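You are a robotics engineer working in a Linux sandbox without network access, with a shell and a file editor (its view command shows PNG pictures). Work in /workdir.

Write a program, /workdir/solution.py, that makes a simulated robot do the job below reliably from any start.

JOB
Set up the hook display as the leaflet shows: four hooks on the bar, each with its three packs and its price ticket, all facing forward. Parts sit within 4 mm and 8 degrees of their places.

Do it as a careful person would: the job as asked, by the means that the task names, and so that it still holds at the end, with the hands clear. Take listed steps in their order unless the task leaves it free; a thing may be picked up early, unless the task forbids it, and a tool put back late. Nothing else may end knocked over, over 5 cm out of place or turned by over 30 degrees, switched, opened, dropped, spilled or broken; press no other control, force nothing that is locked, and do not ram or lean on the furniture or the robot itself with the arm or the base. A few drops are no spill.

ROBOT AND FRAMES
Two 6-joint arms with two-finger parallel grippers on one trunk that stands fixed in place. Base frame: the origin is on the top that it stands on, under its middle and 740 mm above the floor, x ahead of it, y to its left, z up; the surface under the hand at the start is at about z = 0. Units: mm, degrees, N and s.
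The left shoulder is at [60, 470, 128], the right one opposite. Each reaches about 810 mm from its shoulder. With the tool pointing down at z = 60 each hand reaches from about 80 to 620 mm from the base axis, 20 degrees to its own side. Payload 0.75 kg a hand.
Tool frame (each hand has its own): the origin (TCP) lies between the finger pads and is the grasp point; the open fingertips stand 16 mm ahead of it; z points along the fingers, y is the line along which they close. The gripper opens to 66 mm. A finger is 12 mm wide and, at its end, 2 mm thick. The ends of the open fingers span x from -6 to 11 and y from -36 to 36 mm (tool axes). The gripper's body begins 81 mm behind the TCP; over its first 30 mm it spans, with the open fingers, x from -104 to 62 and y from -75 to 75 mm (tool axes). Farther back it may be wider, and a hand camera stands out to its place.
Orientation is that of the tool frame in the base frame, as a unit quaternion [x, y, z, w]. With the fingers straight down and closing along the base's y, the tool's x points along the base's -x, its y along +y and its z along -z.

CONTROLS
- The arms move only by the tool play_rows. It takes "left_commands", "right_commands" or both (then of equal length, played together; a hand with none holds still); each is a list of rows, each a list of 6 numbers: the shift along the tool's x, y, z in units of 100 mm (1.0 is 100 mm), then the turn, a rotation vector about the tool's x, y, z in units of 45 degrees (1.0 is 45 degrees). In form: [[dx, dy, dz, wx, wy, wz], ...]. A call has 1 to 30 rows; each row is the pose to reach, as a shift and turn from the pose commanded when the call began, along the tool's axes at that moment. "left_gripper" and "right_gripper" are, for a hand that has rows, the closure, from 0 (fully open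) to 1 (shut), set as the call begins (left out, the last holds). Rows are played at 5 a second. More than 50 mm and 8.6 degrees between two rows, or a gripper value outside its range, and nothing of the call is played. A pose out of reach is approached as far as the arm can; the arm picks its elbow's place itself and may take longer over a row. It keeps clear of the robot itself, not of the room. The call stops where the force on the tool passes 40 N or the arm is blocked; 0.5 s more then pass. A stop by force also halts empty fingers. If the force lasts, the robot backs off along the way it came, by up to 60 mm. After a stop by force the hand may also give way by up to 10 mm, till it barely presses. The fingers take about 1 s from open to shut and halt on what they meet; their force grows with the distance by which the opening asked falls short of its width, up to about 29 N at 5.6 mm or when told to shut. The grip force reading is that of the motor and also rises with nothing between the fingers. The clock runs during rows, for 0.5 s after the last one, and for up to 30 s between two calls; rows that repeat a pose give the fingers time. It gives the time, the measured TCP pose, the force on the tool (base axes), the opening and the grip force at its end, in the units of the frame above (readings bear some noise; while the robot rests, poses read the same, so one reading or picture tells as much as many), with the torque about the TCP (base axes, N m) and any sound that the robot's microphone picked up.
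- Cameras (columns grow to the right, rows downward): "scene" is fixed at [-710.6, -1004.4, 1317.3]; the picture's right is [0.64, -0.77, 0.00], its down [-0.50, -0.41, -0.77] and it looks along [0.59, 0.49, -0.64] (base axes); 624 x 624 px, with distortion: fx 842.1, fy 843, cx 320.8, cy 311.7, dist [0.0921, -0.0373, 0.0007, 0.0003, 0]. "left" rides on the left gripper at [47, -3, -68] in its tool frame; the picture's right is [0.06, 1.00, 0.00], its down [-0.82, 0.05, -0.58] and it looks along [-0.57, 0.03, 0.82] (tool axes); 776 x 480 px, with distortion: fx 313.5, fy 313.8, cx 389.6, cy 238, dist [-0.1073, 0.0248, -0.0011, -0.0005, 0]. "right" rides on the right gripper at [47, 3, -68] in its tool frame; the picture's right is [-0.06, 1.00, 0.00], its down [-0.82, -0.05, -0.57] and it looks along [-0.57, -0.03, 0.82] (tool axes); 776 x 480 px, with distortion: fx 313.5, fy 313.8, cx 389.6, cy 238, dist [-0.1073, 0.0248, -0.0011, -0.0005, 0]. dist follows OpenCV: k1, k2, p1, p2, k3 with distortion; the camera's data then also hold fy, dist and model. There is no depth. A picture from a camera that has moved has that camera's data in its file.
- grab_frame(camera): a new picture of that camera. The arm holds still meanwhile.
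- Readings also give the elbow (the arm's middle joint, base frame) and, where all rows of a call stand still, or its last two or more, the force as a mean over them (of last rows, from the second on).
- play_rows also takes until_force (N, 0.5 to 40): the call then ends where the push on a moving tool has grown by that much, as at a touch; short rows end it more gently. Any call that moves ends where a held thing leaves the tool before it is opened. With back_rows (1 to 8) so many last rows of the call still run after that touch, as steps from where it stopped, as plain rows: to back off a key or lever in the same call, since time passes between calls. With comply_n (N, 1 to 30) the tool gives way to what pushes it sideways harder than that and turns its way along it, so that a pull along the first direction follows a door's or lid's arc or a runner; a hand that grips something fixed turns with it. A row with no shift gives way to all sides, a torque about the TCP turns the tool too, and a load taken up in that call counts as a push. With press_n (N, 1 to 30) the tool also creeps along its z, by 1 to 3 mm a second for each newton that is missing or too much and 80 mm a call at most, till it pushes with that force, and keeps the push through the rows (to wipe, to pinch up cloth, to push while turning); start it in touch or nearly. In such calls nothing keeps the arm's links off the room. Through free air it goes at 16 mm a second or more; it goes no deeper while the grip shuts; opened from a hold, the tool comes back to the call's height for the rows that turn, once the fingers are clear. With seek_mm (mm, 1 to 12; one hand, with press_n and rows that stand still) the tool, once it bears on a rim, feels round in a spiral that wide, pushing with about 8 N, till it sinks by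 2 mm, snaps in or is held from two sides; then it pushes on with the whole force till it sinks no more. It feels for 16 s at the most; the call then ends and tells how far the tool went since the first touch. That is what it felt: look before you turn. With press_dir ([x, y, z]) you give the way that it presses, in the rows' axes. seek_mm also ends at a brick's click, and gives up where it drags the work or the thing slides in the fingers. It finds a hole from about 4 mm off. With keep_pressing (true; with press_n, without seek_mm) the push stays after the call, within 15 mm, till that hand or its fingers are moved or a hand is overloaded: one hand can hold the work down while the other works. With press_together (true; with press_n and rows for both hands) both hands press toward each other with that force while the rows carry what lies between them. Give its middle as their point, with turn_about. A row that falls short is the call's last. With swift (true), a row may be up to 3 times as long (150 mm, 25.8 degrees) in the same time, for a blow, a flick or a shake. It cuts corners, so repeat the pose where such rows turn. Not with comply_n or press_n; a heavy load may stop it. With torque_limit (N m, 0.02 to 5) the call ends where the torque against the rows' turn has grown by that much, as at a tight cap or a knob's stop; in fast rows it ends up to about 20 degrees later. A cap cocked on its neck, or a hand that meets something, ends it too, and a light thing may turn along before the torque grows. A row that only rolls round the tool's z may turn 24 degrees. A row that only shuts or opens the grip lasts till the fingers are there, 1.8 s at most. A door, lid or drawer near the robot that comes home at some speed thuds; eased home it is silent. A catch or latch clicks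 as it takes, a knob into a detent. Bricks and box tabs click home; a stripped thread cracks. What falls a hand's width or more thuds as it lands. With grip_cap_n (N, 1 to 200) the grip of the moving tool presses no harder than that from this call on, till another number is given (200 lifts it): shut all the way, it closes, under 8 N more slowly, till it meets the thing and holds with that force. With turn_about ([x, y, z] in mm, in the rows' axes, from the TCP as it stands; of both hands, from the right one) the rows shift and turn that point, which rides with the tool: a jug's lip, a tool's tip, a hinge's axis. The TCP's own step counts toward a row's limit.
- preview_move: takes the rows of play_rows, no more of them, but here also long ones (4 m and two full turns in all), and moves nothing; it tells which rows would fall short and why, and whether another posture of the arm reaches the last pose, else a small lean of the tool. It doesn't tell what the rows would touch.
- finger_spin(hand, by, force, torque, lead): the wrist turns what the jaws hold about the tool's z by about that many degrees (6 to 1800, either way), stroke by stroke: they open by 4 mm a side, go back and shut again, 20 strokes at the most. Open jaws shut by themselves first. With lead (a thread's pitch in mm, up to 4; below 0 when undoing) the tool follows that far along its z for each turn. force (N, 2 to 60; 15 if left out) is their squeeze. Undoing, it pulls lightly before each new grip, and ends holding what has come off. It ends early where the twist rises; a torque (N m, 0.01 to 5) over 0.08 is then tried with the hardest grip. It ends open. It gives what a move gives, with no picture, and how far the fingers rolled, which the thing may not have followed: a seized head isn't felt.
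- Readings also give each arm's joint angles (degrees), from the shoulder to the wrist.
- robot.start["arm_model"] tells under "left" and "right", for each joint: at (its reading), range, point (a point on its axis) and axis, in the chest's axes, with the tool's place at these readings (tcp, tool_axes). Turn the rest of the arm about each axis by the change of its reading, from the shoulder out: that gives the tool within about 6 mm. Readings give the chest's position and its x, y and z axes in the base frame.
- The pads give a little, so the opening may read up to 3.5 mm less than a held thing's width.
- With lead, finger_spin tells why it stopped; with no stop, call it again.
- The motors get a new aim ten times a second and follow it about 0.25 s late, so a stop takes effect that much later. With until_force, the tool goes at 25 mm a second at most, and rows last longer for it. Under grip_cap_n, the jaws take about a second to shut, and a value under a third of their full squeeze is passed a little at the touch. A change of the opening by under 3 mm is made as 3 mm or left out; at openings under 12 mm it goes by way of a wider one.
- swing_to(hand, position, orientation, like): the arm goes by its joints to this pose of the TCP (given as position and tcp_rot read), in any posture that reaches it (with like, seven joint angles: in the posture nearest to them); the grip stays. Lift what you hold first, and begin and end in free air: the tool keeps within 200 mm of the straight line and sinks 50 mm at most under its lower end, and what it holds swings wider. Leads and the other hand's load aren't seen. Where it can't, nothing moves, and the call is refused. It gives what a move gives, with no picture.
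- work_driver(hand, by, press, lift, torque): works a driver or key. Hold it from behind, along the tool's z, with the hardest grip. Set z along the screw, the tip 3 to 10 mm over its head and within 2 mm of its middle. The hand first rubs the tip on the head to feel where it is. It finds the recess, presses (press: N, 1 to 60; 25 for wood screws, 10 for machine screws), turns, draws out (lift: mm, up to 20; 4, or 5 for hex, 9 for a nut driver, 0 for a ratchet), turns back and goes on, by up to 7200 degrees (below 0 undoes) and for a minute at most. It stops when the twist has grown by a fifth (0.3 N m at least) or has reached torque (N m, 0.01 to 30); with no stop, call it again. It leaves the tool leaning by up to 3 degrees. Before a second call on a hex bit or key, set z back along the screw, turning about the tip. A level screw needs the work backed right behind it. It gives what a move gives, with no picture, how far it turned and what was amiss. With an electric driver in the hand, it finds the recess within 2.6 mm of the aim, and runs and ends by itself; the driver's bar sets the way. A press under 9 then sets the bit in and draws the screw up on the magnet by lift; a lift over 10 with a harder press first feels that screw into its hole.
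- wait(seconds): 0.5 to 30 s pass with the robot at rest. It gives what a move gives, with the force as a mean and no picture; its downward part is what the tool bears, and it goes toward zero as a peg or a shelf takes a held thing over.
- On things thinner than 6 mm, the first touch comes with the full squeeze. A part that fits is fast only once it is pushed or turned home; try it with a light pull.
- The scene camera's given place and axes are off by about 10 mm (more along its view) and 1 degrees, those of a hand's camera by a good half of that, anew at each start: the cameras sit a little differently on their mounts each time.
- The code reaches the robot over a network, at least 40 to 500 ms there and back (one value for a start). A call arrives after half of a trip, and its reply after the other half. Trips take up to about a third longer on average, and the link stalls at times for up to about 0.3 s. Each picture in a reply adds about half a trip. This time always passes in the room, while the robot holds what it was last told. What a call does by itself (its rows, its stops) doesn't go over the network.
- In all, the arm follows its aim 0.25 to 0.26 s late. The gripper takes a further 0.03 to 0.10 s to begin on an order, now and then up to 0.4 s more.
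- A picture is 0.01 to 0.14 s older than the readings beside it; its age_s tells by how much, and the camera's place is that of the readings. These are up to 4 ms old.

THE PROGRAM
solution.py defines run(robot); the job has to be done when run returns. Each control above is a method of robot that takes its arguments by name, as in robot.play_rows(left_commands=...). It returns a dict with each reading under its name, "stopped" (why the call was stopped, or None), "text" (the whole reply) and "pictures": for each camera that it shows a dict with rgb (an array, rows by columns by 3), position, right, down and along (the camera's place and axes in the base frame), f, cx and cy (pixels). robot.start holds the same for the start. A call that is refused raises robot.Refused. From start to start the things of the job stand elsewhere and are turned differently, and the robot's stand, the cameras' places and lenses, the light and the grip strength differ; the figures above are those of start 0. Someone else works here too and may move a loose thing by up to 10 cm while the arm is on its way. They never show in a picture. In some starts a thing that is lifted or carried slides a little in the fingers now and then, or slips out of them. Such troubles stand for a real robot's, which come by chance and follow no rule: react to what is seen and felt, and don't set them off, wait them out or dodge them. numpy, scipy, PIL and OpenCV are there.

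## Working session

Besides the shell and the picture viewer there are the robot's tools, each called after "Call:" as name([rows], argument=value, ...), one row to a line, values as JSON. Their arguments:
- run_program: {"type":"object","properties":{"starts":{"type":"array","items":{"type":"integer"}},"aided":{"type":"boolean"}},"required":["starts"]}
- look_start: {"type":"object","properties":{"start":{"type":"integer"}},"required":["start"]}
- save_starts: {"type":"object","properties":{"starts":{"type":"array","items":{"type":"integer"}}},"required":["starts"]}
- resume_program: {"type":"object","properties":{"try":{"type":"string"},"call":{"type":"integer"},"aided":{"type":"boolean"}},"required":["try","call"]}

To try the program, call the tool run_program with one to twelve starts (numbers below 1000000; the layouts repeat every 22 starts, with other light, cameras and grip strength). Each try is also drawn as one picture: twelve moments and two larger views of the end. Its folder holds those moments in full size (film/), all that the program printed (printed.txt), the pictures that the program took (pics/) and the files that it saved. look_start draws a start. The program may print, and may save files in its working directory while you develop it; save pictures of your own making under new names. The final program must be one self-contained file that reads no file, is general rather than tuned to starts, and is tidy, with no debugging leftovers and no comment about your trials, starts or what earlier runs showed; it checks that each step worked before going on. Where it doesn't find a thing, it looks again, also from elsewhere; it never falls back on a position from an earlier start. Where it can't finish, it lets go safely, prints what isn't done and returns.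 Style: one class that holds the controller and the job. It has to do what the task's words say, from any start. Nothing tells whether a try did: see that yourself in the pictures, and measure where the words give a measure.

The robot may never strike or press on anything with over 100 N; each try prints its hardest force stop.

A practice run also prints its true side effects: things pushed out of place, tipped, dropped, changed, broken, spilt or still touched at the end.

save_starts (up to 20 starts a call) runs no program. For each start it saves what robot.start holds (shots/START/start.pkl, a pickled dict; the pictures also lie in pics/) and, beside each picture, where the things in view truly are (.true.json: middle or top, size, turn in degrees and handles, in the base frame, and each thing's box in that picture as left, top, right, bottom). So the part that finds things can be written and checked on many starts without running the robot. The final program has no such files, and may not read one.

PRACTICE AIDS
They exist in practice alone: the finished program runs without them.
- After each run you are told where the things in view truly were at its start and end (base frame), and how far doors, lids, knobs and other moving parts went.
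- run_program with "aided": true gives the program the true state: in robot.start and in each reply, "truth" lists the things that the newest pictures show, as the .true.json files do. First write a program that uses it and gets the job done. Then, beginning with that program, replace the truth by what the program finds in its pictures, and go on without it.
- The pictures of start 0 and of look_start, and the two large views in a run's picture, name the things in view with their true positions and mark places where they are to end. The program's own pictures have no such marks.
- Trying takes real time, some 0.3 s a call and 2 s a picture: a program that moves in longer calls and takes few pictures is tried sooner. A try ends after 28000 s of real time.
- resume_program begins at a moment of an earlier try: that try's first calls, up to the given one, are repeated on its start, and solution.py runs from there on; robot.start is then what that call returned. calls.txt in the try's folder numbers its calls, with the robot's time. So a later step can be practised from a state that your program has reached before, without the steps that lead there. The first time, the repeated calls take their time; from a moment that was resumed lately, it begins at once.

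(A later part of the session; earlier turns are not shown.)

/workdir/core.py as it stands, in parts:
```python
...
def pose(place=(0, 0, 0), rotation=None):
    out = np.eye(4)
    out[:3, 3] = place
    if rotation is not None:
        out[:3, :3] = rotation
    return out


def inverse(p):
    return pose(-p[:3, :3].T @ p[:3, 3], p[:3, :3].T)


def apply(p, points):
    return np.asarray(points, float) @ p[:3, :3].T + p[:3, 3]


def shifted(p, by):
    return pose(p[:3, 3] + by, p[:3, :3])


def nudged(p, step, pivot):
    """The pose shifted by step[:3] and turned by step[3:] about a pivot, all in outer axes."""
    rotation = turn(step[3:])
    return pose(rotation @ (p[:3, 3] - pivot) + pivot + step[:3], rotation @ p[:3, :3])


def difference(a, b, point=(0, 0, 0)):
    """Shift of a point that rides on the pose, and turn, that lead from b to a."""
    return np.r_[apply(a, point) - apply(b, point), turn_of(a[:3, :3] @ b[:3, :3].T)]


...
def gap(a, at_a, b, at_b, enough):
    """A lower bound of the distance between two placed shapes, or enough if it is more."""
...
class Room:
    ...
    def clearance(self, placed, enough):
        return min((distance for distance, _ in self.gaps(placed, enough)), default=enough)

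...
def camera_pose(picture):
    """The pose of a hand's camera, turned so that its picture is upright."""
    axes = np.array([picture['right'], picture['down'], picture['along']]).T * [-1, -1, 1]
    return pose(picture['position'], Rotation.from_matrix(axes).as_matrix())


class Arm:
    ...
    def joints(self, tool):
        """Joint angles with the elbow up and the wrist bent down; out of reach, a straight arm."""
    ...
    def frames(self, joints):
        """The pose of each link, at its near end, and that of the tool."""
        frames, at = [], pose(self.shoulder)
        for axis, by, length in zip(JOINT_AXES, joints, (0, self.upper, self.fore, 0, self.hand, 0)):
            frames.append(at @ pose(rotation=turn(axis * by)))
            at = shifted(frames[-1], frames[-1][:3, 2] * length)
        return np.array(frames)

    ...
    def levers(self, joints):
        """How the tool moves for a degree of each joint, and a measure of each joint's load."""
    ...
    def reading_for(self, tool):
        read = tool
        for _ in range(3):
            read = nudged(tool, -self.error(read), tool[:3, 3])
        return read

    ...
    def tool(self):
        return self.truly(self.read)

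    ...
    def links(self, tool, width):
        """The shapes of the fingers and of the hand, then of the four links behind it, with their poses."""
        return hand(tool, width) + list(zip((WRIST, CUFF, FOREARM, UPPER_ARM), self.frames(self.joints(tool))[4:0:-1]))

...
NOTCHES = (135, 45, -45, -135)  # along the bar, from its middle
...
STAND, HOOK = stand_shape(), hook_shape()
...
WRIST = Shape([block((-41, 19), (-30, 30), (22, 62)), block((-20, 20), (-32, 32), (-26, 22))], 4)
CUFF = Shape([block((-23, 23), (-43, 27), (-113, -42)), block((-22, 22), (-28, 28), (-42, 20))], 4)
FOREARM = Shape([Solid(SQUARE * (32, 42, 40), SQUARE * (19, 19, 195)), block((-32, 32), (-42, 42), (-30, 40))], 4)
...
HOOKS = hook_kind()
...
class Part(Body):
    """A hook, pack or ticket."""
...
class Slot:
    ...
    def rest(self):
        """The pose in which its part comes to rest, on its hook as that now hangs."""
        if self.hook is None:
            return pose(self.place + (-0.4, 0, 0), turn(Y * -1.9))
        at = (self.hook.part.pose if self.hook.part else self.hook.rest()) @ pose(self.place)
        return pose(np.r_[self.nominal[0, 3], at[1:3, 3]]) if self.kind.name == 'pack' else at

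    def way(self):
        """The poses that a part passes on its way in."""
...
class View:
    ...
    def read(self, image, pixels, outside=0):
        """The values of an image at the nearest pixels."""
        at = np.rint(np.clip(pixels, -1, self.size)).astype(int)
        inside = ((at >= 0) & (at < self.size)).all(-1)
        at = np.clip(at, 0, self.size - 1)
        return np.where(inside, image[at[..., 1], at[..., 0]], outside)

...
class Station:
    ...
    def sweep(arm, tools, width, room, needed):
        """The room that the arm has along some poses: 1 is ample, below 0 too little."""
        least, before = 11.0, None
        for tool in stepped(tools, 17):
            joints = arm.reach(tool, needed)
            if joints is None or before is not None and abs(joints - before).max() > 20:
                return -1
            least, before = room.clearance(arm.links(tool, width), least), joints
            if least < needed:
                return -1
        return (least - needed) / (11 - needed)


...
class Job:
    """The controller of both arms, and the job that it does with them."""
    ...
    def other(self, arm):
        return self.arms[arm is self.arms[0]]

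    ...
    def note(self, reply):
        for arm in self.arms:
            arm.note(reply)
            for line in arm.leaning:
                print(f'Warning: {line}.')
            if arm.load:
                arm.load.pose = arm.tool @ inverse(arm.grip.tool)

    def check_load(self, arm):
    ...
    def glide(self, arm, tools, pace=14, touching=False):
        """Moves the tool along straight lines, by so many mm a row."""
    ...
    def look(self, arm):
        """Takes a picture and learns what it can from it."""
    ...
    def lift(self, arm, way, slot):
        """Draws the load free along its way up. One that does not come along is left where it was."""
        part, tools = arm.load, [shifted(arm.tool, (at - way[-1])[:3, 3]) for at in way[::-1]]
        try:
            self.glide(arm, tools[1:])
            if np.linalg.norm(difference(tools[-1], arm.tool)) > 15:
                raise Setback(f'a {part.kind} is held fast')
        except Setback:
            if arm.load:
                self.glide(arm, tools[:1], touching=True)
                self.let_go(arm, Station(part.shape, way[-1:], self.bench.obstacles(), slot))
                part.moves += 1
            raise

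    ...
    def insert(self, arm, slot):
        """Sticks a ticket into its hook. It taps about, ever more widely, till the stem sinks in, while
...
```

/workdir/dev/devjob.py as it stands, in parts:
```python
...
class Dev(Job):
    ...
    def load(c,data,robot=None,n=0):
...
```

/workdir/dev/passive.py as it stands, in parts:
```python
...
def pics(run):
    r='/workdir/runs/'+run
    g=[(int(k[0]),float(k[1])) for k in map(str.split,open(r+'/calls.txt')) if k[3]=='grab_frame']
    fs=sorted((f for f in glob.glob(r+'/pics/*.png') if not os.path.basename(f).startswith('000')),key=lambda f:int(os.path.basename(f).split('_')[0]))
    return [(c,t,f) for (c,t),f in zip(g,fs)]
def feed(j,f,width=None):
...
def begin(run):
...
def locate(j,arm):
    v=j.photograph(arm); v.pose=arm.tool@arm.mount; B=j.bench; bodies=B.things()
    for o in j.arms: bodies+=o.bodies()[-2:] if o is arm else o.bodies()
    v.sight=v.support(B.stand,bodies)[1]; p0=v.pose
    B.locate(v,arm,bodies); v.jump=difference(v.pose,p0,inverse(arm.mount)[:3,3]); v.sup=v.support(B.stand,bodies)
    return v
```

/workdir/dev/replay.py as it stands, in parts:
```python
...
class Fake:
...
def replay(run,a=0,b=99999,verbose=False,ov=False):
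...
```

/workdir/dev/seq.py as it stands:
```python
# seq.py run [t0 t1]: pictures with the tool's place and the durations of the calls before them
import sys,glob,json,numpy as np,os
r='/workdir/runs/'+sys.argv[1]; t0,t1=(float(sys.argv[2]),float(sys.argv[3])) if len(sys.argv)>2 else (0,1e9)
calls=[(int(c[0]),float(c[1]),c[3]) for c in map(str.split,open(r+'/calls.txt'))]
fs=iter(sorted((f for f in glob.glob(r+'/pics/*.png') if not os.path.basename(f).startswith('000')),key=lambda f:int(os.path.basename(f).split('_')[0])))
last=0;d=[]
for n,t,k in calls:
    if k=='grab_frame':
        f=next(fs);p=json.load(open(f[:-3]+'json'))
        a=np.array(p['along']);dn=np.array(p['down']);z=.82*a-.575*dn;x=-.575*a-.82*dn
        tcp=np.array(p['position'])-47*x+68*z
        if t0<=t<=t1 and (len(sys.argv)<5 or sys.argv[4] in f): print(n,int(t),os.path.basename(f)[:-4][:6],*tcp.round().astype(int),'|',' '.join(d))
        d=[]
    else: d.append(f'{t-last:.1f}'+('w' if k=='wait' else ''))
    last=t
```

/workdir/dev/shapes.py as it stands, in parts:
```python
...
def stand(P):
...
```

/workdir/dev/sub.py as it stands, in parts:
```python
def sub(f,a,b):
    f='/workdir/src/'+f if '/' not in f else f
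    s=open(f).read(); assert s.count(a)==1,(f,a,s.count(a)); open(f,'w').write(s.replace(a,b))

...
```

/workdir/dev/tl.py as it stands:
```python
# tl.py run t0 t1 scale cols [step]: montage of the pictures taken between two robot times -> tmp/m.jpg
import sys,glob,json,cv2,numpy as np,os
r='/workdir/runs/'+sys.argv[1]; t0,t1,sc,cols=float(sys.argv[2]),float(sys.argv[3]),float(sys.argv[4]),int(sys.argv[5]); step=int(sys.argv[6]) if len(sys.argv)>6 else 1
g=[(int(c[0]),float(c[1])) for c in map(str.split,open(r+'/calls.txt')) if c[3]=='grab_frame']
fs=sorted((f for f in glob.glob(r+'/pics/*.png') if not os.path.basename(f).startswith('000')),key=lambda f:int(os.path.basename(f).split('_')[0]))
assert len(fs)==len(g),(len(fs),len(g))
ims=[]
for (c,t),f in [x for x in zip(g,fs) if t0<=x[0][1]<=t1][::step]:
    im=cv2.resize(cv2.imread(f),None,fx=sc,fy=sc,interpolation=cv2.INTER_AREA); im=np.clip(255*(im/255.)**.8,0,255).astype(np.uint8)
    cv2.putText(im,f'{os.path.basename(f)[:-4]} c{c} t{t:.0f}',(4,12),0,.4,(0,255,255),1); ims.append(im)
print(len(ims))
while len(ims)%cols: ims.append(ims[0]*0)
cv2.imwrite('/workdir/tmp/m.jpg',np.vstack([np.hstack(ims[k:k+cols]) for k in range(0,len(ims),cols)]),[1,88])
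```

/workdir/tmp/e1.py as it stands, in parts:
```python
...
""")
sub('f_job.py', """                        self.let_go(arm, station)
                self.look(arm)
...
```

```bash
cd /workdir; sed -n 1,168p src/b_things.py; python dev/tl.py 057_start188 298 340 0.8 2; ls runs/057_start188/film
```

```text
# --------------------------------------------------------------------------------------- things

COLOURS = ('green', 'blue', 'red', 'yellow')  # from left to right on the leaflet
NOTCHES = (135, 45, -45, -135)  # along the bar, from its middle
PACK_SIZES = {'green': (50, 104), 'blue': (46, 124), 'red': (44, 134), 'yellow': (48, 114)}
HUES = {  # middle and span of the hue; least saturation where it is vivid, and where it has a sheen
    'green': (85, 24, 0.33, 0.24), 'blue': (213, 16, 0.23, 0.19),
    'red': (5, 16, 0.33, 0.24), 'yellow': (45, 11, 0.5, 0.3)}
TABLE_COLOUR = np.array([0.89, 1, 0.95])  # red, green and blue
PACK_PLACES = (17, 45, 73)  # of each pack's middle, in front of its hook's plate
HALF_TURN = pose(rotation=turn(Z * 180))
HEADSTAND = pose(Z * 33, turn(X * 180))  # of a ticket: its card stays where it is
TOLERANCE = (4, 8)  # mm and degrees
BAR_TOP = 205.0
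FIRM = 2  # grips that cost less than this are good enough to fit a part
HEADROOM = 150.0  # no loose thing is as tall as this
HANG = 21.3  # from the middle of the prong down to the carton that hangs on it
PLATE = 8.2  # from the middle of a hook's head to its front
PRONG = np.array([(-PLATE, 0, -17.2), (-96.7, 0, -14.3), (-108.3, 0, -9.6)])  # root, bend and tip


def on_prong(ahead):
    """The middle of the prong, so far in front of the plate."""
    return PRONG[0] + unit(PRONG[1] - PRONG[0]) * ahead


def stand_shape():
    """Origin: on the table under the middle of the bar."""
    top = BAR_TOP
    solids = [prism([(-5, 173), (5, 173), (5, top - 3), (2.5, top), (-2.5, top), (-5, top - 3)], 1, -190.5, 190.5),
              block((13, 18), (-190.5, 190.5), (2.5, 182.4))]
    for s in (1, -1):
        solids += [block((-9.7, 20), (s * 190.5, s * 205.5), (2.5, 208.1)),
                   block((-135.5, 35.4), (s * 183, s * 213.6), (0, 2.5))]
        solids += [prism([(y + s * 16.9, top), (y + s * 24, top), (y + s * 21.5, top + 4.9),
                          (y + s * 19.4, top + 4.9)], 0, -5, 5) for y in NOTCHES]
    return Shape(solids, 1.0, may_graze=True)


def rail_shape():
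    solids = [block((-5, 5), (-120.5, 120.5), (43, 71.8))]
    for s in (1, -1):
        solids += [block((-7.7, 7.7), (s * 120.5, s * 129.6), (2.5, 78)),
                   block((-30.3, 30.3), (s * 112.8, s * 137.1), (0, 2.5))]
    return Shape(solids, 1.5, may_graze=True)


def leaflet_shape():
    """Origin: the middle of its lower edge. Only its front is used to find it."""
    shape = Shape([prism([(0, 2), (190, 0), (152, 264)], 1, -215, 215)], 1.5)
    shape.real &= shape.points @ (264, 0, -152) < 1
    return shape


def hook_shape():
    """Origin: the middle of the seat that rests on the bar."""
    wide = (-15, 15)
    return Shape([block((-PLATE, -5.5), wide, (-30, 0)),
                  prism([(5.5, 0), (PLATE, 0), (PLATE, -16.2), (7.3, -16.2), (5.5, -13.7)], 1, *wide),
                  block((-PLATE, -2), wide, (0, 16)), block((2, PLATE), wide, (0, 16)),
                  block((-2, 2), (10.7, 15), (0, 16)), block((-2, 2), (-15, -10.7), (0, 16)),
                  block((-2, 2), (-10.7, 10.7), (0, 2)),
                  rod(PRONG[0], PRONG[1] - X / 2, 2.5), rod(PRONG[1], PRONG[2], 2.5)], 0.7)


def pack_shape(width, height):
    """Origin: the middle of the carton's top, where the tab with the hole stands."""
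    solids = [block((-13, 13), (-width / 2, width / 2), (32.3 - height, 0)), block((-1, 1), (-8, 8), (0, 6))]
    for s in (1, -1):
        solids += [block((-1, 1), (s * 8, s * (width / 2 - 2)), (0, 32.3)),
                   prism([(0, 25), (s * 8, 17), (s * 8, 32.3), (0, 32.3)], 0, -1, 1)]
    return Shape(solids, 0.8)


def ticket_shape():
    """Origin: the middle of the card's lower edge, where the stem begins."""
    return Shape([block((-1.5, 1.5), (-31, 31), (0, 33)), block((-1.5, 1.5), (-10, 10), (-13, 0))], 0.7)


def finger_shape(side):
    """One finger in tool axes, with its pad at y = 0."""
    rings = np.array([[(-2.5, 0, 16), (7.5, 0, 16), (7.5, 1.5, 16), (-2.5, 1.5, 16)],
                      [(-14.8, 3.4, -18.5), (14.1, 3.8, -18.5), (14.4, 16.9, -18.5), (-14.8, 16.9, -18.5)],
                      [(-28, 6, -54), (28, 5, -54), (28, 26, -54), (-28, 26, -54)],
                      [(-24, 6, -81), (24, 5, -81), (24, 28, -81), (-24, 28, -81)]]) * [1, side, 1]
    shape = Shape([Solid(a, b) for a, b in zip(rings, rings[1:])], 0.5, may_graze=True)
    shape.real &= shape.points[:, 2] > -17
    return shape


def fingers(width):
    return [(FINGERS[side], pose(Y * side * width / 2)) for side in (1, -1)]


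def hand(tool, width):
    return [(shape, tool @ at) for shape, at in fingers(width)] + [(HAND, tool)]


STAND, HOOK = stand_shape(), hook_shape()
RACK = Shape([block((-50, 50), (-85, 85), (0, 15.7))], 1, may_graze=True)
FIXTURES = {  # each with the place, from the stand, near which it is looked for, and how widely
    'rail': (rail_shape(), (50, 385, 0), 6), 'rack': (RACK, (5, -365, 0), 6),
    'leaflet': (leaflet_shape(), (85, -410, 0), 18)}
RACK_SOCKETS = [(x, y, 17) for x in (-28, 28) for y in (-48, 48)]
TABLE = np.array([(-500, -650), (300, 650)])  # its corners, from the stand
DISPLAY = Shape([block((-112, 10), (-162, 162), (60, 225))], 4)  # the space that hooks and packs will fill
SIDES = [Shape([block(x, (-190, 190), (0, 182))], 8) for x in ((13, 150), (-120, 18))]  # the panel, and beyond it
WALL = Shape([block((300, 340), (-900, 900), (0, 700))], 50)
MAST = Shape([rod((-10, 0, 0), (-10, 0, 95), 58), rod((0, 0, 80), (-170, 0, 640), 42)], 6)
SOCKET = Shape([rod((0, 0, 0), (0, 0, 14), 112), rod((0, 0, 0), (0, 0, 170), 74),
                block((-190, 0), (-70, 70), (0, 60))], 6)
SELF_GUARD = Shape([rod((0, 0, 0), (0, 0, 90), 118)], 6)  # where the robot does not let its own hand go
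NEIGHBOURS = Shape([block((-420, 300), y, (0, z)) for y, z in (((655, 700), 45), ((695, 1100), 130),
                                                               ((-800, -655), 30), ((-1100, -800), 300))], 25)
FINGERTIP = np.array([2.5, 0, 16])  # its middle, in tool axes
FINGERS = {side: finger_shape(side) for side in (1, -1)}
YOKE = Shape([block((-26, 26), (-77, 77), (-108, -80))], 4)
HAND = Shape(YOKE.solids + [block((-40, 38), (-28, 28), (-100, -81)), block((36, 66), (-15, 15), (-96, -63)),
                            block((-107, -36), (-26, 26), (-146, -96)), block((-41, 22), (-28, 28), (-140, -100))], 4)
SQUARE = np.array([(-1, -1, 1), (1, -1, 1), (1, 1, 1), (-1, 1, 1)])
SPINE = Shape([block((-3, 3), (-3, 3), (-200, 10))], 4)  # the hand's middle line
WRIST = Shape([block((-41, 19), (-30, 30), (22, 62)), block((-20, 20), (-32, 32), (-26, 22))], 4)
CUFF = Shape([block((-23, 23), (-43, 27), (-113, -42)), block((-22, 22), (-28, 28), (-42, 20))], 4)
FOREARM = Shape([Solid(SQUARE * (32, 42, 40), SQUARE * (19, 19, 195)), block((-32, 32), (-42, 42), (-30, 40))], 4)
UPPER_ARM = Shape([rod((0, 0, 140), (0, 0, 320), 42)], 8)


class Grip:
    """A way to hold a part: the tool's pose in the part's frame, and the width between the pads.
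    Fingers that meet the part askew may turn it square as they close, which gives the other pose."""

    def __init__(self, tip, axes, width, cost, skew=(0, 0, 0), hold=None, shares=None):
        self.hold, self.shares = hold, shares  # what it was made from, unless it is a usual one
        self.tool = pose(tip - axes @ FINGERTIP, axes)
        self.other = nudged(self.tool, np.r_[0, 0, 0, skew], tip)
        self.skew, self.cost = np.linalg.norm(skew), cost
        slant = math.radians(min(self.skew, 60))
        self.width = width / math.cos(slant) + 14 * math.tan(slant)
        self.opening = min(self.width + (22 if cost < FIRM else 13), 66)
        self.least = max(width - 4.5, 0.3 * width)  # below this reading the fingers are empty

    def suits(self, other):
        """Whether one hand can hold the part in this way while the other holds it in that."""
        room = Room([Body(*link) for link in hand(shifted(self.tool, Z * 1000), self.opening)])
        return room.clear(hand(shifted(other.tool, Z * 1000), other.opening), 9)

    def closed(self, miss, width):
        """The grip as it is once the fingers, which missed their aim a little, have shut to a width."""
        grip = copy.copy(self)
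        if width < (self.least + self.width) / 2:
            grip.tool, grip.other = self.other, self.tool
        grip.tool, grip.width = grip.tool @ inverse(pose(miss[:3, 3] * [1, 0, 1], turn(turn_of(miss) * Y))), width
        return grip

    def squared(self):
        """The nearest pose of the tool in which the fingers lie square on both faces of the part."""
        closing = self.tool[:3, 1]
        tip = apply(self.tool, FINGERTIP)
        return nudged(self.tool, np.r_[-tip * X, np.degrees(np.cross(closing, X * np.sign(closing[0])))], tip)

    def slid(self, width):
        """The grip once the part has slid so far that the fingers hold a narrower piece of it."""
        grip = copy.copy(self)
        grip.width, grip.least, grip.cost = width, max(width - 3, 0.3 * width), FIRM
        return grip

6
00_0s.png
01_60s.png
02_119s.png
03_180s.png
04_252s.png
05_347s.png
06_428s.png
07_593s.png
08_821s.png
09_1011s.png
10_1183s.png
11_1336s.png
```

View /workdir/tmp/m.jpg

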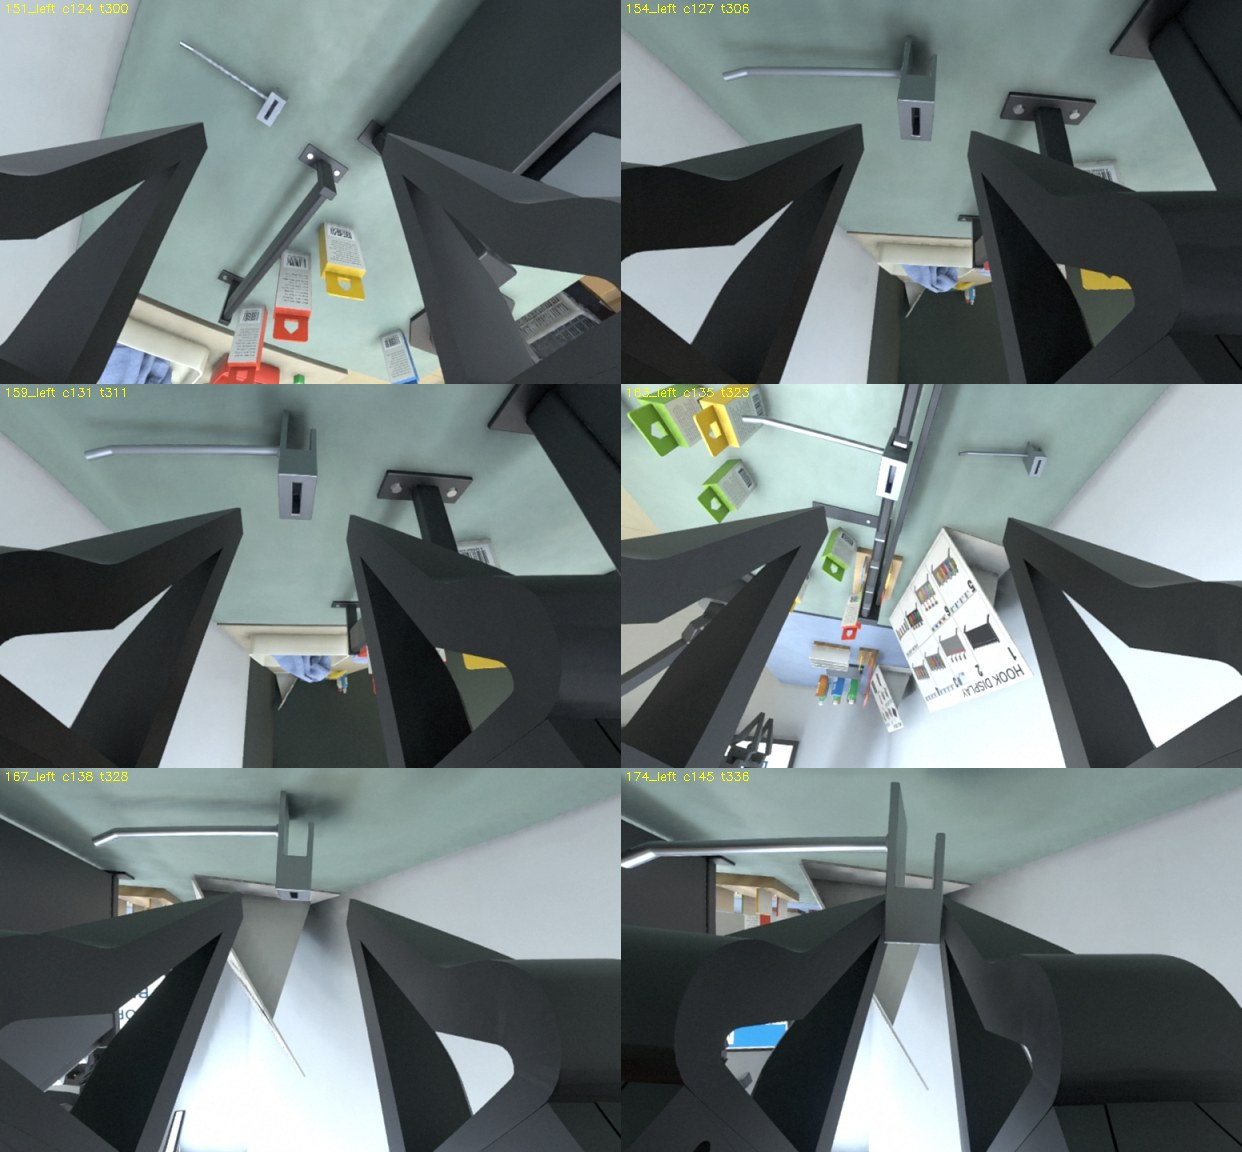

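Call:
save_starts(starts=[188,185])

```text
shots/188: start.pkl, pics/000_scene.true.json, pics/000_right.true.json, pics/000_left.true.json
shots/185: start.pkl, pics/000_scene.true.json, pics/000_right.true.json, pics/000_left.true.json
```

```bash
cd /workdir; cat dev/passive.py; cat tmp/p171.py | head -40; sed -n '/^class Room/,$p' src/a_geometry.py
```

```text
# passive replay of an unlogged run's pictures
from devjob import *
import glob,json,replay
def pics(run):
    r='/workdir/runs/'+run
    g=[(int(k[0]),float(k[1])) for k in map(str.split,open(r+'/calls.txt')) if k[3]=='grab_frame']
    fs=sorted((f for f in glob.glob(r+'/pics/*.png') if not os.path.basename(f).startswith('000')),key=lambda f:int(os.path.basename(f).split('_')[0]))
    return [(c,t,f) for (c,t),f in zip(g,fs)]
def feed(j,f,width=None):
    p=json.load(open(f[:-3]+'json')); p['rgb']=cv2.imread(f)[...,::-1]; j.robot.pic=p
    arm=j.arms['right' in os.path.basename(f)]
    if width is None:
        v=View(p,arm.gains); v.pose=arm.mount; v.riders=[]
        def sc(w):
            tips=[Body(*x) for x in fingers(w)]; return sum(v.agreement(t,tips)[1].mean() for t in tips)
        width=max((2.6,66,16,25,29,38,43,45,47,49,52,58),key=sc)
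    arm.width=width
    return arm
def begin(run):
    R=replay.Fake(); R.start=pickle.load(open(f'/workdir/shots/{run.split("start")[1]}/start.pkl','rb'))
    j=Job(R); P=pics(run); k=0
    for a in j.arms:
        while not j.find_camera(feed(j,P[k][2],66)): k+=1
        k+=1
    arm=feed(j,P[k][2],66); v=j.photograph(arm); v.pose=arm.tool@arm.mount
    j.bench=Bench(Bench.find_stand(v,arm.tool[:3,3]),j.arms,j.dice); j.bench.study(v,arm)
    print('origin',j.bench.origin,[difference(a.mount,a.stated_mount) for a in j.arms])
    return j,P[k+1:]
def fill(j,steps=4):
    B=j.bench; B.parts=[]
    for st in B.steps[:steps]:
        for s in st:
            p=Part(s.kind,s.rest()); p.leave(s); p.doubt_left=0; p.front=3; B.parts.append(p)
def locate(j,arm):
    v=j.photograph(arm); v.pose=arm.tool@arm.mount; B=j.bench; bodies=B.things()
    for o in j.arms: bodies+=o.bodies()[-2:] if o is arm else o.bodies()
    v.sight=v.support(B.stand,bodies)[1]; p0=v.pose
    B.locate(v,arm,bodies); v.jump=difference(v.pose,p0,inverse(arm.mount)[:3,3]); v.sup=v.support(B.stand,bodies)
    return v
import sys; sys.path.insert(0,'/workdir/dev')
from passive import *
run='055_start171'; f0='tmp/p171.pkl'
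if not os.path.exists(f0):
    j,P=begin(run)
    for c,t,f in P[:12]: j.look(feed(j,f,66))
    j.bench.parts=[]; P=[p for p in P if p[0]<885]
    for k,(c,t,f) in enumerate(P):
        if c>=740 and not j.bench.parts: fill(j)
        if k<12 or c<740 and c%3: continue
        arm=feed(j,f); j.other(arm).read=j.other(arm).frames(j.other(arm).parked)[5]; v=locate(j,arm)
        if c>740 and arm.name=='left': print(c,v.located,v.sight,v.jump)
    d=Dev.__new__(Dev); vars(d).update(vars(j)); open(f0,'wb').write(d.state())
d=Dev.load(f0); j=Job.__new__(Job); vars(j).update(vars(d)); j.robot=replay.Fake()
ims=[]; print(j.bench.leeway, j.bench.fixtures['rail'].pose[:3,3]-j.bench.origin)
for c,t,f in pics(run):
    if 885<=c<=1003 and 'left' in f:
        arm=feed(j,f); j.other(arm).read=j.other(arm).frames(j.other(arm).parked)[5]; v=locate(j,arm)
        print(c,t,arm.name,arm.width,v.located,v.sight,v.sup,v.jump,apply(arm.tool,FINGERTIP)-j.bench.origin)
        ims.append(draw(v,j.bench.things()[:3]+j.bench.parts[:1],gain=1.3)[100:,250:650])
while len(ims)%4: ims.append(ims[0]*0)
cv2.imwrite('tmp/m.jpg',np.vstack([np.hstack(ims[k:k+4]) for k in range(0,8,4)]))
class Room:
    """The table and some bodies on it, as things to keep clear of."""

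    def __init__(self, bodies, allowance=0):
        self.allowance = allowance  # how much of the margin in the shapes of an arm's links may be used up
        self.bodies = [(body.shape, body.pose, body) for body in bodies]
        corners = [apply(body.pose, body.shape.corners) for body in bodies]
        self.low = np.reshape([c.min(0) for c in corners], (-1, 3))
        self.high = np.reshape([c.max(0) for c in corners], (-1, 3))

    def gaps(self, placed, enough):
        """Yields (distance, body) for all that is nearer than enough; None stands for the table."""
        for shape, at in placed:
            corners = apply(at, shape.corners)
            low, high = corners.min(0), corners.max(0)
            height = 4 * low[2] + 6 if shape.may_graze else low[2]
            if height < enough:
                yield height, None
            for k in np.flatnonzero(((low - enough < self.high) & (high + enough > self.low)).all(1)):
                grazing = shape.may_graze and self.bodies[k][0].may_graze and low[2] < 22
                distance = gap(shape, shifted(at, Z * 6) if grazing else at, *self.bodies[k][:2], enough)
                distance += self.allowance * (not shape.may_graze)
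                if distance < enough:
                    yield distance, self.bodies[k][2]

    def clearance(self, placed, enough):
        return min((distance for distance, _ in self.gaps(placed, enough)), default=enough)

    def clear(self, placed, needed):
        return next(self.gaps(placed, needed), None) is None
```

```bash
cd /workdir; cat > tmp/p188.py <<'E'
import sys; sys.path.insert(0,'/workdir/dev')
from passive import *
run='057_start188'
j,P=begin(run); B=j.bench
for c,t,f in P[:12]: j.look(feed(j,f,66))
names=['f+','f-','hand','wrist','cuff','fore','upper']
hooks=[]
for s in B.steps[0][:2]:
    p=Part(s.kind,s.rest()); hooks.append(p)
def rep(arm,tool):
    print(' tcp',tool[:3,3],'z',tool[:3,2],'joints',arm.joints(tool))
    for n,l in zip(names,arm.links(tool,38)):
        for bn,b in [('stand',B.stand),('rail',B.fixtures['rail']),('h1',hooks[0])]+[(str(p.kind),p) for p in B.parts if p.kind is not HOOKS]:
            g=gap(*l,b.shape,b.pose,30)
            if g<30: print('   ',n,bn,round(g,1), b.pose[:3,3])
    for n,l in list(zip(names,arm.links(tool,38)))[3:6]:
        print('    post corners in',n,apply(inverse(l[1]),B.origin+np.array([(-9.7,205.5,208.1),(20,205.5,208.1)])).round(1).tolist())
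for c,t,f in P[12:]:
    if c>131: break
    arm=feed(j,f); j.other(arm).read=j.other(arm).frames(j.other(arm).parked)[5]
    if c<124: v=locate(j,arm)
    else:
        v=j.look(arm); print(c,v.located,'read joints',arm.angles,'err',arm.errors.value); rep(arm,arm.tool)
        if c==127:
            h=min(B.parts,key=lambda p:np.linalg.norm(p.middle-(621,313,23))); print('hook',h.pose[:3,3])
            g=min(HOOKS.grips,key=lambda g:np.linalg.norm(difference(h.pose@g.tool,arm.tool)[3:]))
            print(difference(h.pose@g.tool,arm.tool)); rep(arm,h.pose@g.tool)
            rd=arm.reading_for(h.pose@g.tool); jj=arm.joints(rd); lo=arm.levers(jj)[1]; e=arm.errors.value
            jt=jj+e[:6]; jt[[1,2,4]]+=lo[[1,2,4]]*e[6:9]; print('joints by error model',jt)
            fr=arm.frames(jt)
            for n,sh,F in zip(names[3:6],(WRIST,CUFF,FOREARM),fr[4:1:-1]):
                F=nudged(F,e[15:],arm.shoulder); print(n,gap(sh,F,STAND,B.stand.pose,40),apply(inverse(F),B.origin+np.array([(-9.7,205.5,208.1),(20,205.5,208.1)])).round(1).tolist())
E
time python tmp/p188.py 2>&1 | tail -70
```

```text
origin [425.3  75.2   0. ] [array([-6.6,  7.8,  0.1,  0.1,  0.2, -0.3]), array([  4.1,   1.6, -13.8,   0.1,  -0.6,   0.1])]
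124 True read joints [ -17.8   41.5   36.8   -7.7   93.5 -139.9] err [ -0.8   0.3   0.3   2.5   3.    0.4  -0.1  -0.2   0.2   1.2  -0.   -0.2   0.2  -0.    0.    1.6 -10.6   1.1   0.3  -0.1  -0.1]
 tcp [542.7 277.  217.5] z [ 0.1 -0.1 -1. ] joints [ -20.1   43.1   34.4   -4.5   97.3 -140.9]
    post corners in wrist [[120.5, -41.4, 201.5], [92.8, -30.7, 203.2]]
    post corners in cuff [[184.5, -41.4, -145.2], [189.7, -30.7, -118.0]]
    post corners in fore [[180.7, -55.7, 154.8], [186.7, -45.5, 182.0]]
127 True read joints [ -29.1   62.5   29.3   25.4   99.3 -116.7] err [ -0.8   0.3   0.4   2.5   3.    0.4  -0.   -0.2   0.1   1.2   0.1  -0.5   0.2  -0.    0.    1.5 -10.7   0.8   0.3  -0.1  -0.1]
 tcp [559.  276.2  86.4] z [ 0.   0.5 -0.9] joints [ -31.1   65.1   24.9   28.2  104.4 -116.2]
    cuff stand 13.4 [425.3  75.2   0. ]
    cuff h1 7.4 [424.9 210.2 205. ]
    fore stand 22.0 [425.3  75.2   0. ]
    fore h1 13.0 [424.9 210.2 205. ]
    post corners in wrist [[156.2, -4.2, 95.0], [129.7, 9.3, 95.7]]
    post corners in cuff [[53.1, -4.2, -174.9], [60.3, 9.3, -149.5]]
    post corners in fore [[48.8, 21.3, 125.1], [48.8, 36.7, 150.6]]
hook [561.9 306.4  28. ]
[  3.4  26.8 -41.7  -1.1   2.4   1.1]
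 tcp [562.4 303.   44.7] z [-0.   0.5 -0.9] joints [ -27.8   64.6   33.4   26.1   97.7 -117.1]
    cuff stand 9.2 [425.3  75.2   0. ]
    cuff h1 11.1 [424.9 210.2 205. ]
    fore stand 6.5 [425.3  75.2   0. ]
    fore h1 16.0 [424.9 210.2 205. ]
    post corners in wrist [[162.2, -15.5, 50.9], [136.1, -1.4, 50.2]]
    post corners in cuff [[28.8, -15.5, -167.6], [31.6, -1.4, -141.6]]
    post corners in fore [[32.7, -1.3, 132.5], [29.0, 12.6, 158.5]]
joints by error model [ -26.7   63.    36.5   26.    96.  -116.8]
wrist 40 [[163.2, -16.4, 51.5], [136.9, -2.5, 50.8]]
cuff 12.42233657836914 [[34.2, -16.4, -167.7], [36.2, -2.5, -141.5]]
fore 10.911479949951172 [[38.0, 0.2, 132.4], [33.6, 13.6, 158.5]]
131 True read joints [ -27.7   67.    20.3   23.6  104.7 -113.5] err [ -0.7   0.4   0.3   2.5   3.    0.4  -0.   -0.3  -0.1   1.1   0.2   0.7   0.2   0.    0.    0.8 -10.6   1.8   0.2  -0.2  -0.1]
 tcp [563.  283.4  86.4] z [-0.   0.5 -0.9] joints [ -29.3   69.1   16.6   26.2  109.7 -113.3]
    cuff stand 21.8 [425.3  75.2   0. ]
    cuff h1 17.8 [424.9 210.2 205. ]
    fore stand 11.9 [425.3  75.2   0. ]
    fore h1 6.3 [424.9 210.2 205. ]
    post corners in wrist [[161.7, -8.8, 98.1], [134.6, 3.3, 97.0]]
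    post corners in cuff [[37.7, -8.8, -185.3], [45.8, 3.3, -159.5]]
    post corners in fore [[37.7, 8.7, 114.7], [39.6, 23.3, 140.6]]
real	1m16.989s
user	1m12.640s
sys	0m3.733s
```

```bash
cd /workdir; cat > tmp/q188.py <<'E'
import sys; sys.path.insert(0,'/workdir/dev')
from passive import *
run=sys.argv[1]; O=np.array(eval(sys.argv[2])+(0,),float); c0,c1=int(sys.argv[3]),int(sys.argv[4])
R=replay.Fake(); R.start=pickle.load(open(f'/workdir/shots/{run.split("start")[1]}/start.pkl','rb'))
j=Job(R); print([(a.shoulder,a.upper,a.fore,a.hand) for a in j.arms])
for c,t,f in pics(run):
    if c0<=c<=c1:
        p=json.load(open(f[:-3]+'json')); arm=j.arms['right' in os.path.basename(f)]
        arm.read=camera_pose(p)@inverse(arm.stated_mount)
        L=arm.links(arm.read,38)
        g=[round(min(gap(*l,STAND,pose(O),60),60)) for l in L[2:6]]
        h=[round(min([gap(*l,HOOK,pose(O+(0,y,205)),60) for y in NOTCHES]+[60])) for l in L[2:6]]
        if min(g+h)<30: print(c,t,arm.name,arm.read[:3,3],arm.angles,g,h)
E
python tmp/q188.py 057_start188 435,85 120 200; python dev/seq.py 055_start169 400 640 | head -50
```

```text
[(array([ 59.9, 470.1, 127.9]), np.float64(305.8560609175499), np.float64(300.0199493367066), np.float64(199.73089395484106)), (array([  59.9, -469.9,  127.9]), np.float64(305.883474545455), np.float64(300.0210825925405), np.float64(199.72916662320497))]
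127 305.6 left [567.1 284.4  82.8] [ -29.1   62.5   29.3   25.4   99.3 -116.7] [30, 57, 15, 31] [41, 60, 2, 20]
131 311.3 left [573.2 288.7  82.6] [ -27.7   67.    20.3   23.6  104.7 -113.5] [42, 60, 19, 19] [53, 60, 14, 11]
145 336.1 left [623.1 118.5  75.5] [-20.3  58.3  55.5 -74.5  44.4  96.4] [57, 60, 8, 10] [60, 60, 42, 60]
155 359.5 left [258.7 418.3  54.6] [ -41.5   27.8  114.8   27.7   90.6 -149.5] [31, 56, 60, 60] [60, 24, 27, 60]
176 395.1 left [433.4  38.8 230.4] [-41.   37.   48.9 -25.4  69.6  50.4] [28, 60, 60, 60] [17, 60, 60, 60]
116 419 144_ri 473 -165 278 | 34.7
120 431 148_ri 493 -42 144 | 2.0 5.1 4.6
130 441 158_ri 494 -41 120 | 2.9 0.7 0.9 0.8 0.8 0.8 0.8 0.8 1.2
134 457 163_ri 546 -242 236 | 8.2 5.2 2.2
137 463 166_ri 492 -35 120 | 2.3 4.5
141 468 170_ri 496 -33 123 | 2.9 0.8 1.1
144 481 174_ri 475 -221 320 | 7.9 5.1
147 488 177_ri 487 -33 147 | 2.1 4.7
153 498 183_ri 491 -41 156 | 3.0 0.8 2.6 1.7 1.6
157 509 188_le 495 92 206 | 6.0 1.6 3.7
160 522 191_le 245 368 200 | 7.9 4.4
163 526 194_le 219 379 101 | 1.7 2.4
167 531 198_le 229 380 78 | 2.2 1.2 1.2
169 535 201_le 414 113 253 | 4.9
171 537 203_le 437 112 250 | 1.9
175 542 207_le 439 113 228 | 2.3 1.1 1.2
178 550 210_le 431 113 276 | 6.0 1.6
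182 566 215_ri 260 9 202 | 8.6 3.5 4.3
185 569 218_ri 261 107 104 | 1.5 1.7
190 575 223_ri 263 117 72 | 2.4 0.8 1.1 1.2
192 579 225_ri 412 -147 251 | 4.3
194 581 227_ri 435 -147 250 | 1.8
199 586 232_ri 435 -147 229 | 2.2 1.0 0.8 1.2
202 594 236_ri 419 -144 275 | 6.1 1.5
206 610 240_le 429 408 262 | 8.7 3.3 4.0
209 614 243_le 403 463 100 | 1.5 1.9
213 619 247_le 396 454 75 | 2.4 1.2 1.2
216 625 251_le 199 238 91 | 5.3 0.8
221 631 256_le 214 253 91 | 2.0 1.4 1.0 1.6
```

```bash
cd /workdir; python - <<'E'
import cv2,numpy as np
a=cv2.imread('shots/188/pics/000_scene.png'); b=cv2.imread('runs/057_start188/film/05_347s.png'); c=cv2.imread('runs/055_start169/film/'+sorted(__import__('os').listdir('runs/055_start169/film'))[5])
print(a.shape,b.shape,c.shape)
f=lambda im:np.clip(255*(cv2.resize(im,(660,660),interpolation=cv2.INTER_CUBIC)/255.)**.6,0,255).astype(np.uint8)
cv2.imwrite('tmp/m.jpg',np.hstack([f(a),f(b),f(c)]))
E
```

```text
(624, 624, 3) (400, 640, 3) (400, 640, 3)
```

View /workdir/tmp/m.jpg

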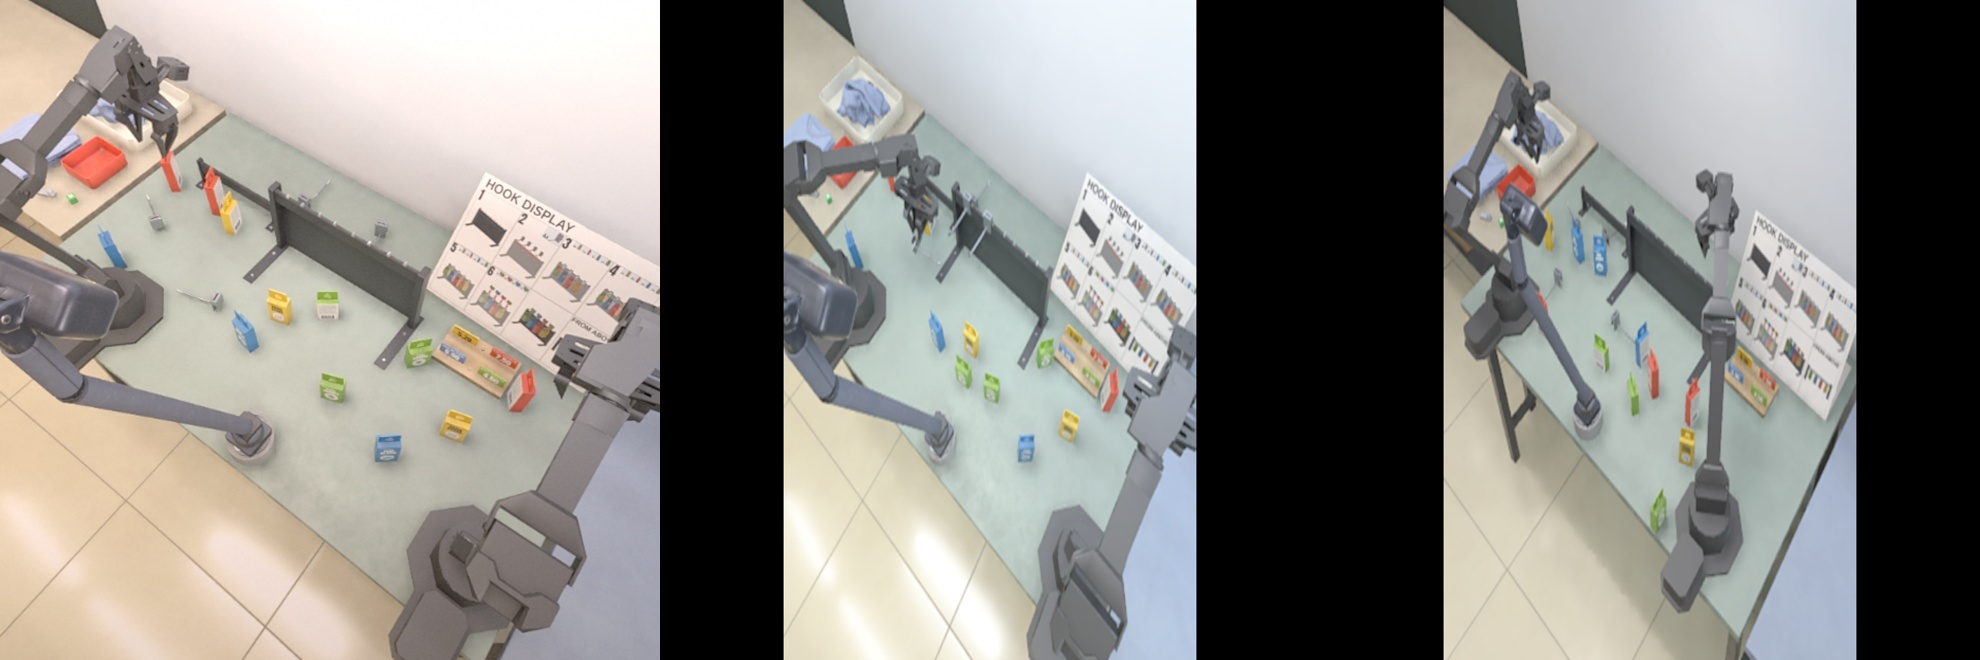

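```bash
cd /workdir; cat > tmp/q188.py <<'E'
import sys; sys.path.insert(0,'/workdir/dev')
from passive import *
def go(run,O,cases):
    O=np.array(O+(0,),float)
    R=replay.Fake(); R.start=pickle.load(open(f'/workdir/shots/{run.split("start")[1]}/start.pkl','rb'))
    j=Job(R); P={c:f for c,t,f in pics(run)}
    top=np.array([(x,y,z) for y in np.arange(-205,206,2.5) for x,z in (((-9.7,208),(20,208)) if abs(y)>190 else ((-4,204),(4,204),(18,182)))])+O
    for c,step,txt in cases:
        f=P[c]; p=json.load(open(f[:-3]+'json')); arm=j.arms['right' in os.path.basename(f)]
        rd=camera_pose(p)@inverse(arm.stated_mount); rd=shifted(rd,np.array(step,float) if not np.isscalar(step) else rd[:3,2]*step)
        L=arm.links(rd,38)
        g=[round(min(gap(*l,STAND,pose(O),60),60)) for l in L[2:6]]
        q=apply(inverse(L[5][1]),top); q=q[(q[:,2]>0)&(q[:,2]<300)]; k=np.argmin(np.hypot(q[:,0],q[:,1]))
        print(txt,c,rd[:3,3],arm.joints(rd),'hand,wrist,cuff,fore',g,'nearest to axis',q[k])
go('057_start188',(435,85),[(127,(3.4,26.8,-41.7),'LEAN'),(145,(0,0,-25),'ok'),(138,0,'ok'),(189,(0,0,-25),'ok')])
go('055_start169',(385,-65) if len(sys.argv)<2 else eval(sys.argv[1]),[(120,0,'?'),(120,28,'?'),(120,48,'?'),(130,0,'?'),(137,28,'?'),(141,0,'?'),(147,28,'?'),(147,48,'?')])
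E
python - <<'E'
import json
for t in json.load(open('/workdir/shots/169/pics/000_scene.true.json')):
    if 'green price' in str(t): print(t)
E
python tmp/q188.py
```

```text
LEAN 127 [570.5 311.2  41.1] [ -26.6   61.    40.3   25.6   89.7 -118.4] hand,wrist,cuff,fore [33, 58, 2, 12] nearest to axis [ 33.6   4.4 182.1]
ok 145 [623.1 118.5  50.5] [-20.3  60.8  56.  -77.5  43.7 100.5] hand,wrist,cuff,fore [60, 60, 5, 8] nearest to axis [-12.9 -32.1 179.6]
ok 138 [612.7 161.1  74.1] [-16.7  53.2  64.8 -75.9  45.1 102.2] hand,wrist,cuff,fore [42, 56, 32, 39] nearest to axis [  4.3 -59.1 212.1]
ok 189 [578.9 306.5  46.4] [-17.2  62.6  32.   -0.9  93.  -17.9] hand,wrist,cuff,fore [60, 60, 25, 27] nearest to axis [ 47.5 -55.4 163.4]
? 120 [492.5 -40.3 144.5] [26.9 68.9 26.1 70.1 89.5 52.4] hand,wrist,cuff,fore [48, 60, 52, -5] nearest to axis [ 20.6  22.4 115.1]
? 120 [480.1 -17.1 135. ] [29.5 69.3 27.1 70.3 86.6 51.9] hand,wrist,cuff,fore [40, 60, 43, -10] nearest to axis [ 15.7   4.5 115.2]
? 120 [471.3  -0.5 128.2] [31.3 69.9 27.2 70.6 84.6 51.8] hand,wrist,cuff,fore [32, 60, 37, -15] nearest to axis [ 10.6   0.2 119. ]
? 130 [493.5 -39.5 120.2] [27.4 73.6 19.2 66.3 91.8 60.3] hand,wrist,cuff,fore [48, 60, 55, -14] nearest to axis [  1.5  18.9 105.2]
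? 137 [476.7 -11.7 109.5] [ 30.3  73.9  21.6  68.1  88.4 -48.3] hand,wrist,cuff,fore [34, 60, 44, -25] nearest to axis [ -5.4   0.7 106.2]
? 141 [494.6 -31.7 123.4] [ 27.7  75.1  17.   68.6  91.2 -48.3] hand,wrist,cuff,fore [40, 60, 55, -16] nearest to axis [ -4.7  16.6 102.9]
? 147 [472.4 -10.1 135.8] [  30.6   71.3   22.2   69.    88.8 -129.7] hand,wrist,cuff,fore [40, 60, 43, -15] nearest to axis [ 11.2   1.1 112.6]
? 147 [462.9   6.  128.6] [  32.4   71.7   22.9   69.1   86.7 -130. ] hand,wrist,cuff,fore [28, 60, 36, -19] nearest to axis [  7.1  -5.3 115.8]
```

```bash
cd /workdir; ls -t tmp | grep -i dry | head; cat > tmp/e13.py <<'E'
import sys; sys.path.insert(0,'/workdir/dev')
from sub import *
sub('e_plan.py','''        """The room that the arm has along some poses: 1 is ample, below 0 too little."""
        least, before = 11.0, None
''','''        """The room that the arm has along some poses: 1 is ample, below 0 too little. The forearm,
        whose place is less certain than the hand's, wants twice as much."""
        least, before = 1.0, None
''')
sub('e_plan.py','''            least, before = room.clearance(arm.links(tool, width), least), joints
            if least < needed:
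                return -1
        return (least - needed) / (11 - needed)
''','''            links, before = arm.links(tool, width), joints
            for group, spare in ((links[:4] + links[6:], 11 - needed), (links[4:6], 22 - needed)):
                least = (room.clearance(group, needed + least * spare) - needed) / spare
                if least < 0:
                    return -1
        return least
''')
sub('f_job.py','''        """Draws the load free along its way up. One that does not come along is left where it was."""
        part, tools = arm.load, [shifted(arm.tool, (at - way[-1])[:3, 3]) for at in way[::-1]]
''','''        """Draws the load free along its way up. One that does not come along is left where it was,
        unless it has slid in the fingers: going back down would then press it onto the table."""
        part, grip, tools = arm.load, arm.grip, [shifted(arm.tool, (at - way[-1])[:3, 3]) for at in way[::-1]]
''')
sub('f_job.py','''            if arm.load:
                self.glide(arm, tools[:1], touching=True)
''','''            if arm.load and arm.grip is grip:
                self.glide(arm, tools[:1], touching=True)
''')
E
python tmp/e13.py; dev/build.sh; awk 'length>120' core.py; grep -n "arm.grip = \|arm.grip =\|, arm.grip =" src/*.py; cat dev/dry.py | head -70
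```

```text
dry0.txt
dry_last0.pkl
dry9.txt
dry_last9.pkl
dry14.txt
dry_last14.pkl
dry_lastmc5.pkl
dry_lastmc6.pkl
dry_lastmc4.pkl
dry_lastmc3.pkl
src/f_job.py:58:                arm.grip = arm.grip.slid(arm.width)
src/f_job.py:669:        arm.load, arm.grip = part, grip.closed(inverse(arm.tool) @ tool, arm.width)
src/f_job.py:725:            arm.grip = arm.grip.slid(arm.width)
# dry.py layout [-v]: planner dry run on a surveyed state (no pictures, perfect motion)
from devjob import *
import replay,glob
class Dry(Dev):
    def log(s,*a):
        s.lines.append(f'[c{time.process_time():.0f}] '+' '.join(map(str,a)))
        if '-v' in sys.argv: print(s.lines[-1],flush=True)
    def save(s,n): pass
    def survey(s): pass
    def play(s,arm,poses,**o): return {}
    def follow(s,arm,path,touching=False):
        arm.read=arm.frames(path[-1])[5]; s.rows+=len(path)+5
        if arm.load: arm.load.pose=arm.tool@inverse(arm.grip.tool)
    def set_fingers(s,arm,w,squeeze=200): arm.width=w or s.cur.least+1; s.rows+=8
    def look(s,arm):
        for p in s.bench.parts: p.seen=arm.view.number
        s.nl+=1; arm.view.located=True
        return arm.view
    def take(s,arm,part,grip): s.cur=grip; Job.take(s,arm,part,grip)
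    def next_move(s,slots):
        open(f'tmp/dry_last{s.L}.pkl','wb').write(s.state())
        m=Dev.next_move(s,slots)
        if m is None and not any(a.load for a in s.arms): raise SystemExit
        if m is None: return m
        s.nm+=1; s.worst=max(s.worst,m.cost)
        if s.nm>48: raise SystemExit
        return m
    def grasp(s,arm,part,grip,outside): s.cur=grip; Job.grasp(s,arm,part,grip,outside)
    def drag(s,arm,part,grip,way):
        s.cur=grip; Job.drag(s,arm,part,grip,way); arm.width=0
        p=Part(part.kind,nudged(way[1],np.r_[unit((way[2]-way[1])[:3,3])*10,Z*s.dice.uniform(-60,60)],way[1][:3,3])); p.doubt_left=0; p.front=3; s.bench.parts.append(p); s.log('DRAGGED MOVE')
    put=Job.put; settle=Job.settle; carry=Job.carry; lower=Job.lower
def state(L):
    import re
    for r in sorted(glob.glob('runs/0[2-9]*_start*'),reverse=True):
        if int(r.split('start')[1])%22==L and os.path.exists(r+'/log.txt'):
            t=open(r+'/log.txt').read(); m=re.search(r'^\[(\d+) [^\n]*\] MOVE',t,re.M)
            if m and 'ready True' in t:
                f=[f for f in replay.looks(r[5:]) if int(f[-8:-4])>int(m[1])]
                if f: return pickle.load(open(f[0],'rb'))[2]
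    f=glob.glob(f'runs/01[34]_start{L+22}/st/surveyed.pkl')+[f'tmp/L{L}.pkl']
    return open(f[0],'rb').read()
def dry(L):
    s=Dry.load(state(L)); s.robot=replay.Fake(); s.rows=s.nl=s.nm=s.worst=0; s.lines=[]; s.L=L
    s.bench.steps=display_slots(s.bench.origin); s.bench.slots=sum(s.bench.steps,[])
    for p in s.bench.parts: p.searches=p.allowance=0; p.grips=[]
    for a in s.arms: a.leaning=[]
    s.dice=np.random.default_rng(int(os.environ.get('SEED',0)))
    try: s.work()
    except (SystemExit,SystemError): pass
    open(f'tmp/dry{L}.txt','w').write('\n'.join(s.lines))
    print(L,'moves',s.nm,'rows',s.rows,'looks',s.nl,'cpu %.0f'%time.process_time(),'undone',[x.name for x in s.bench.slots if not x.filled][:3],'parts',len(s.bench.parts))
if __name__=='__main__': dry(int(sys.argv[1]))
```

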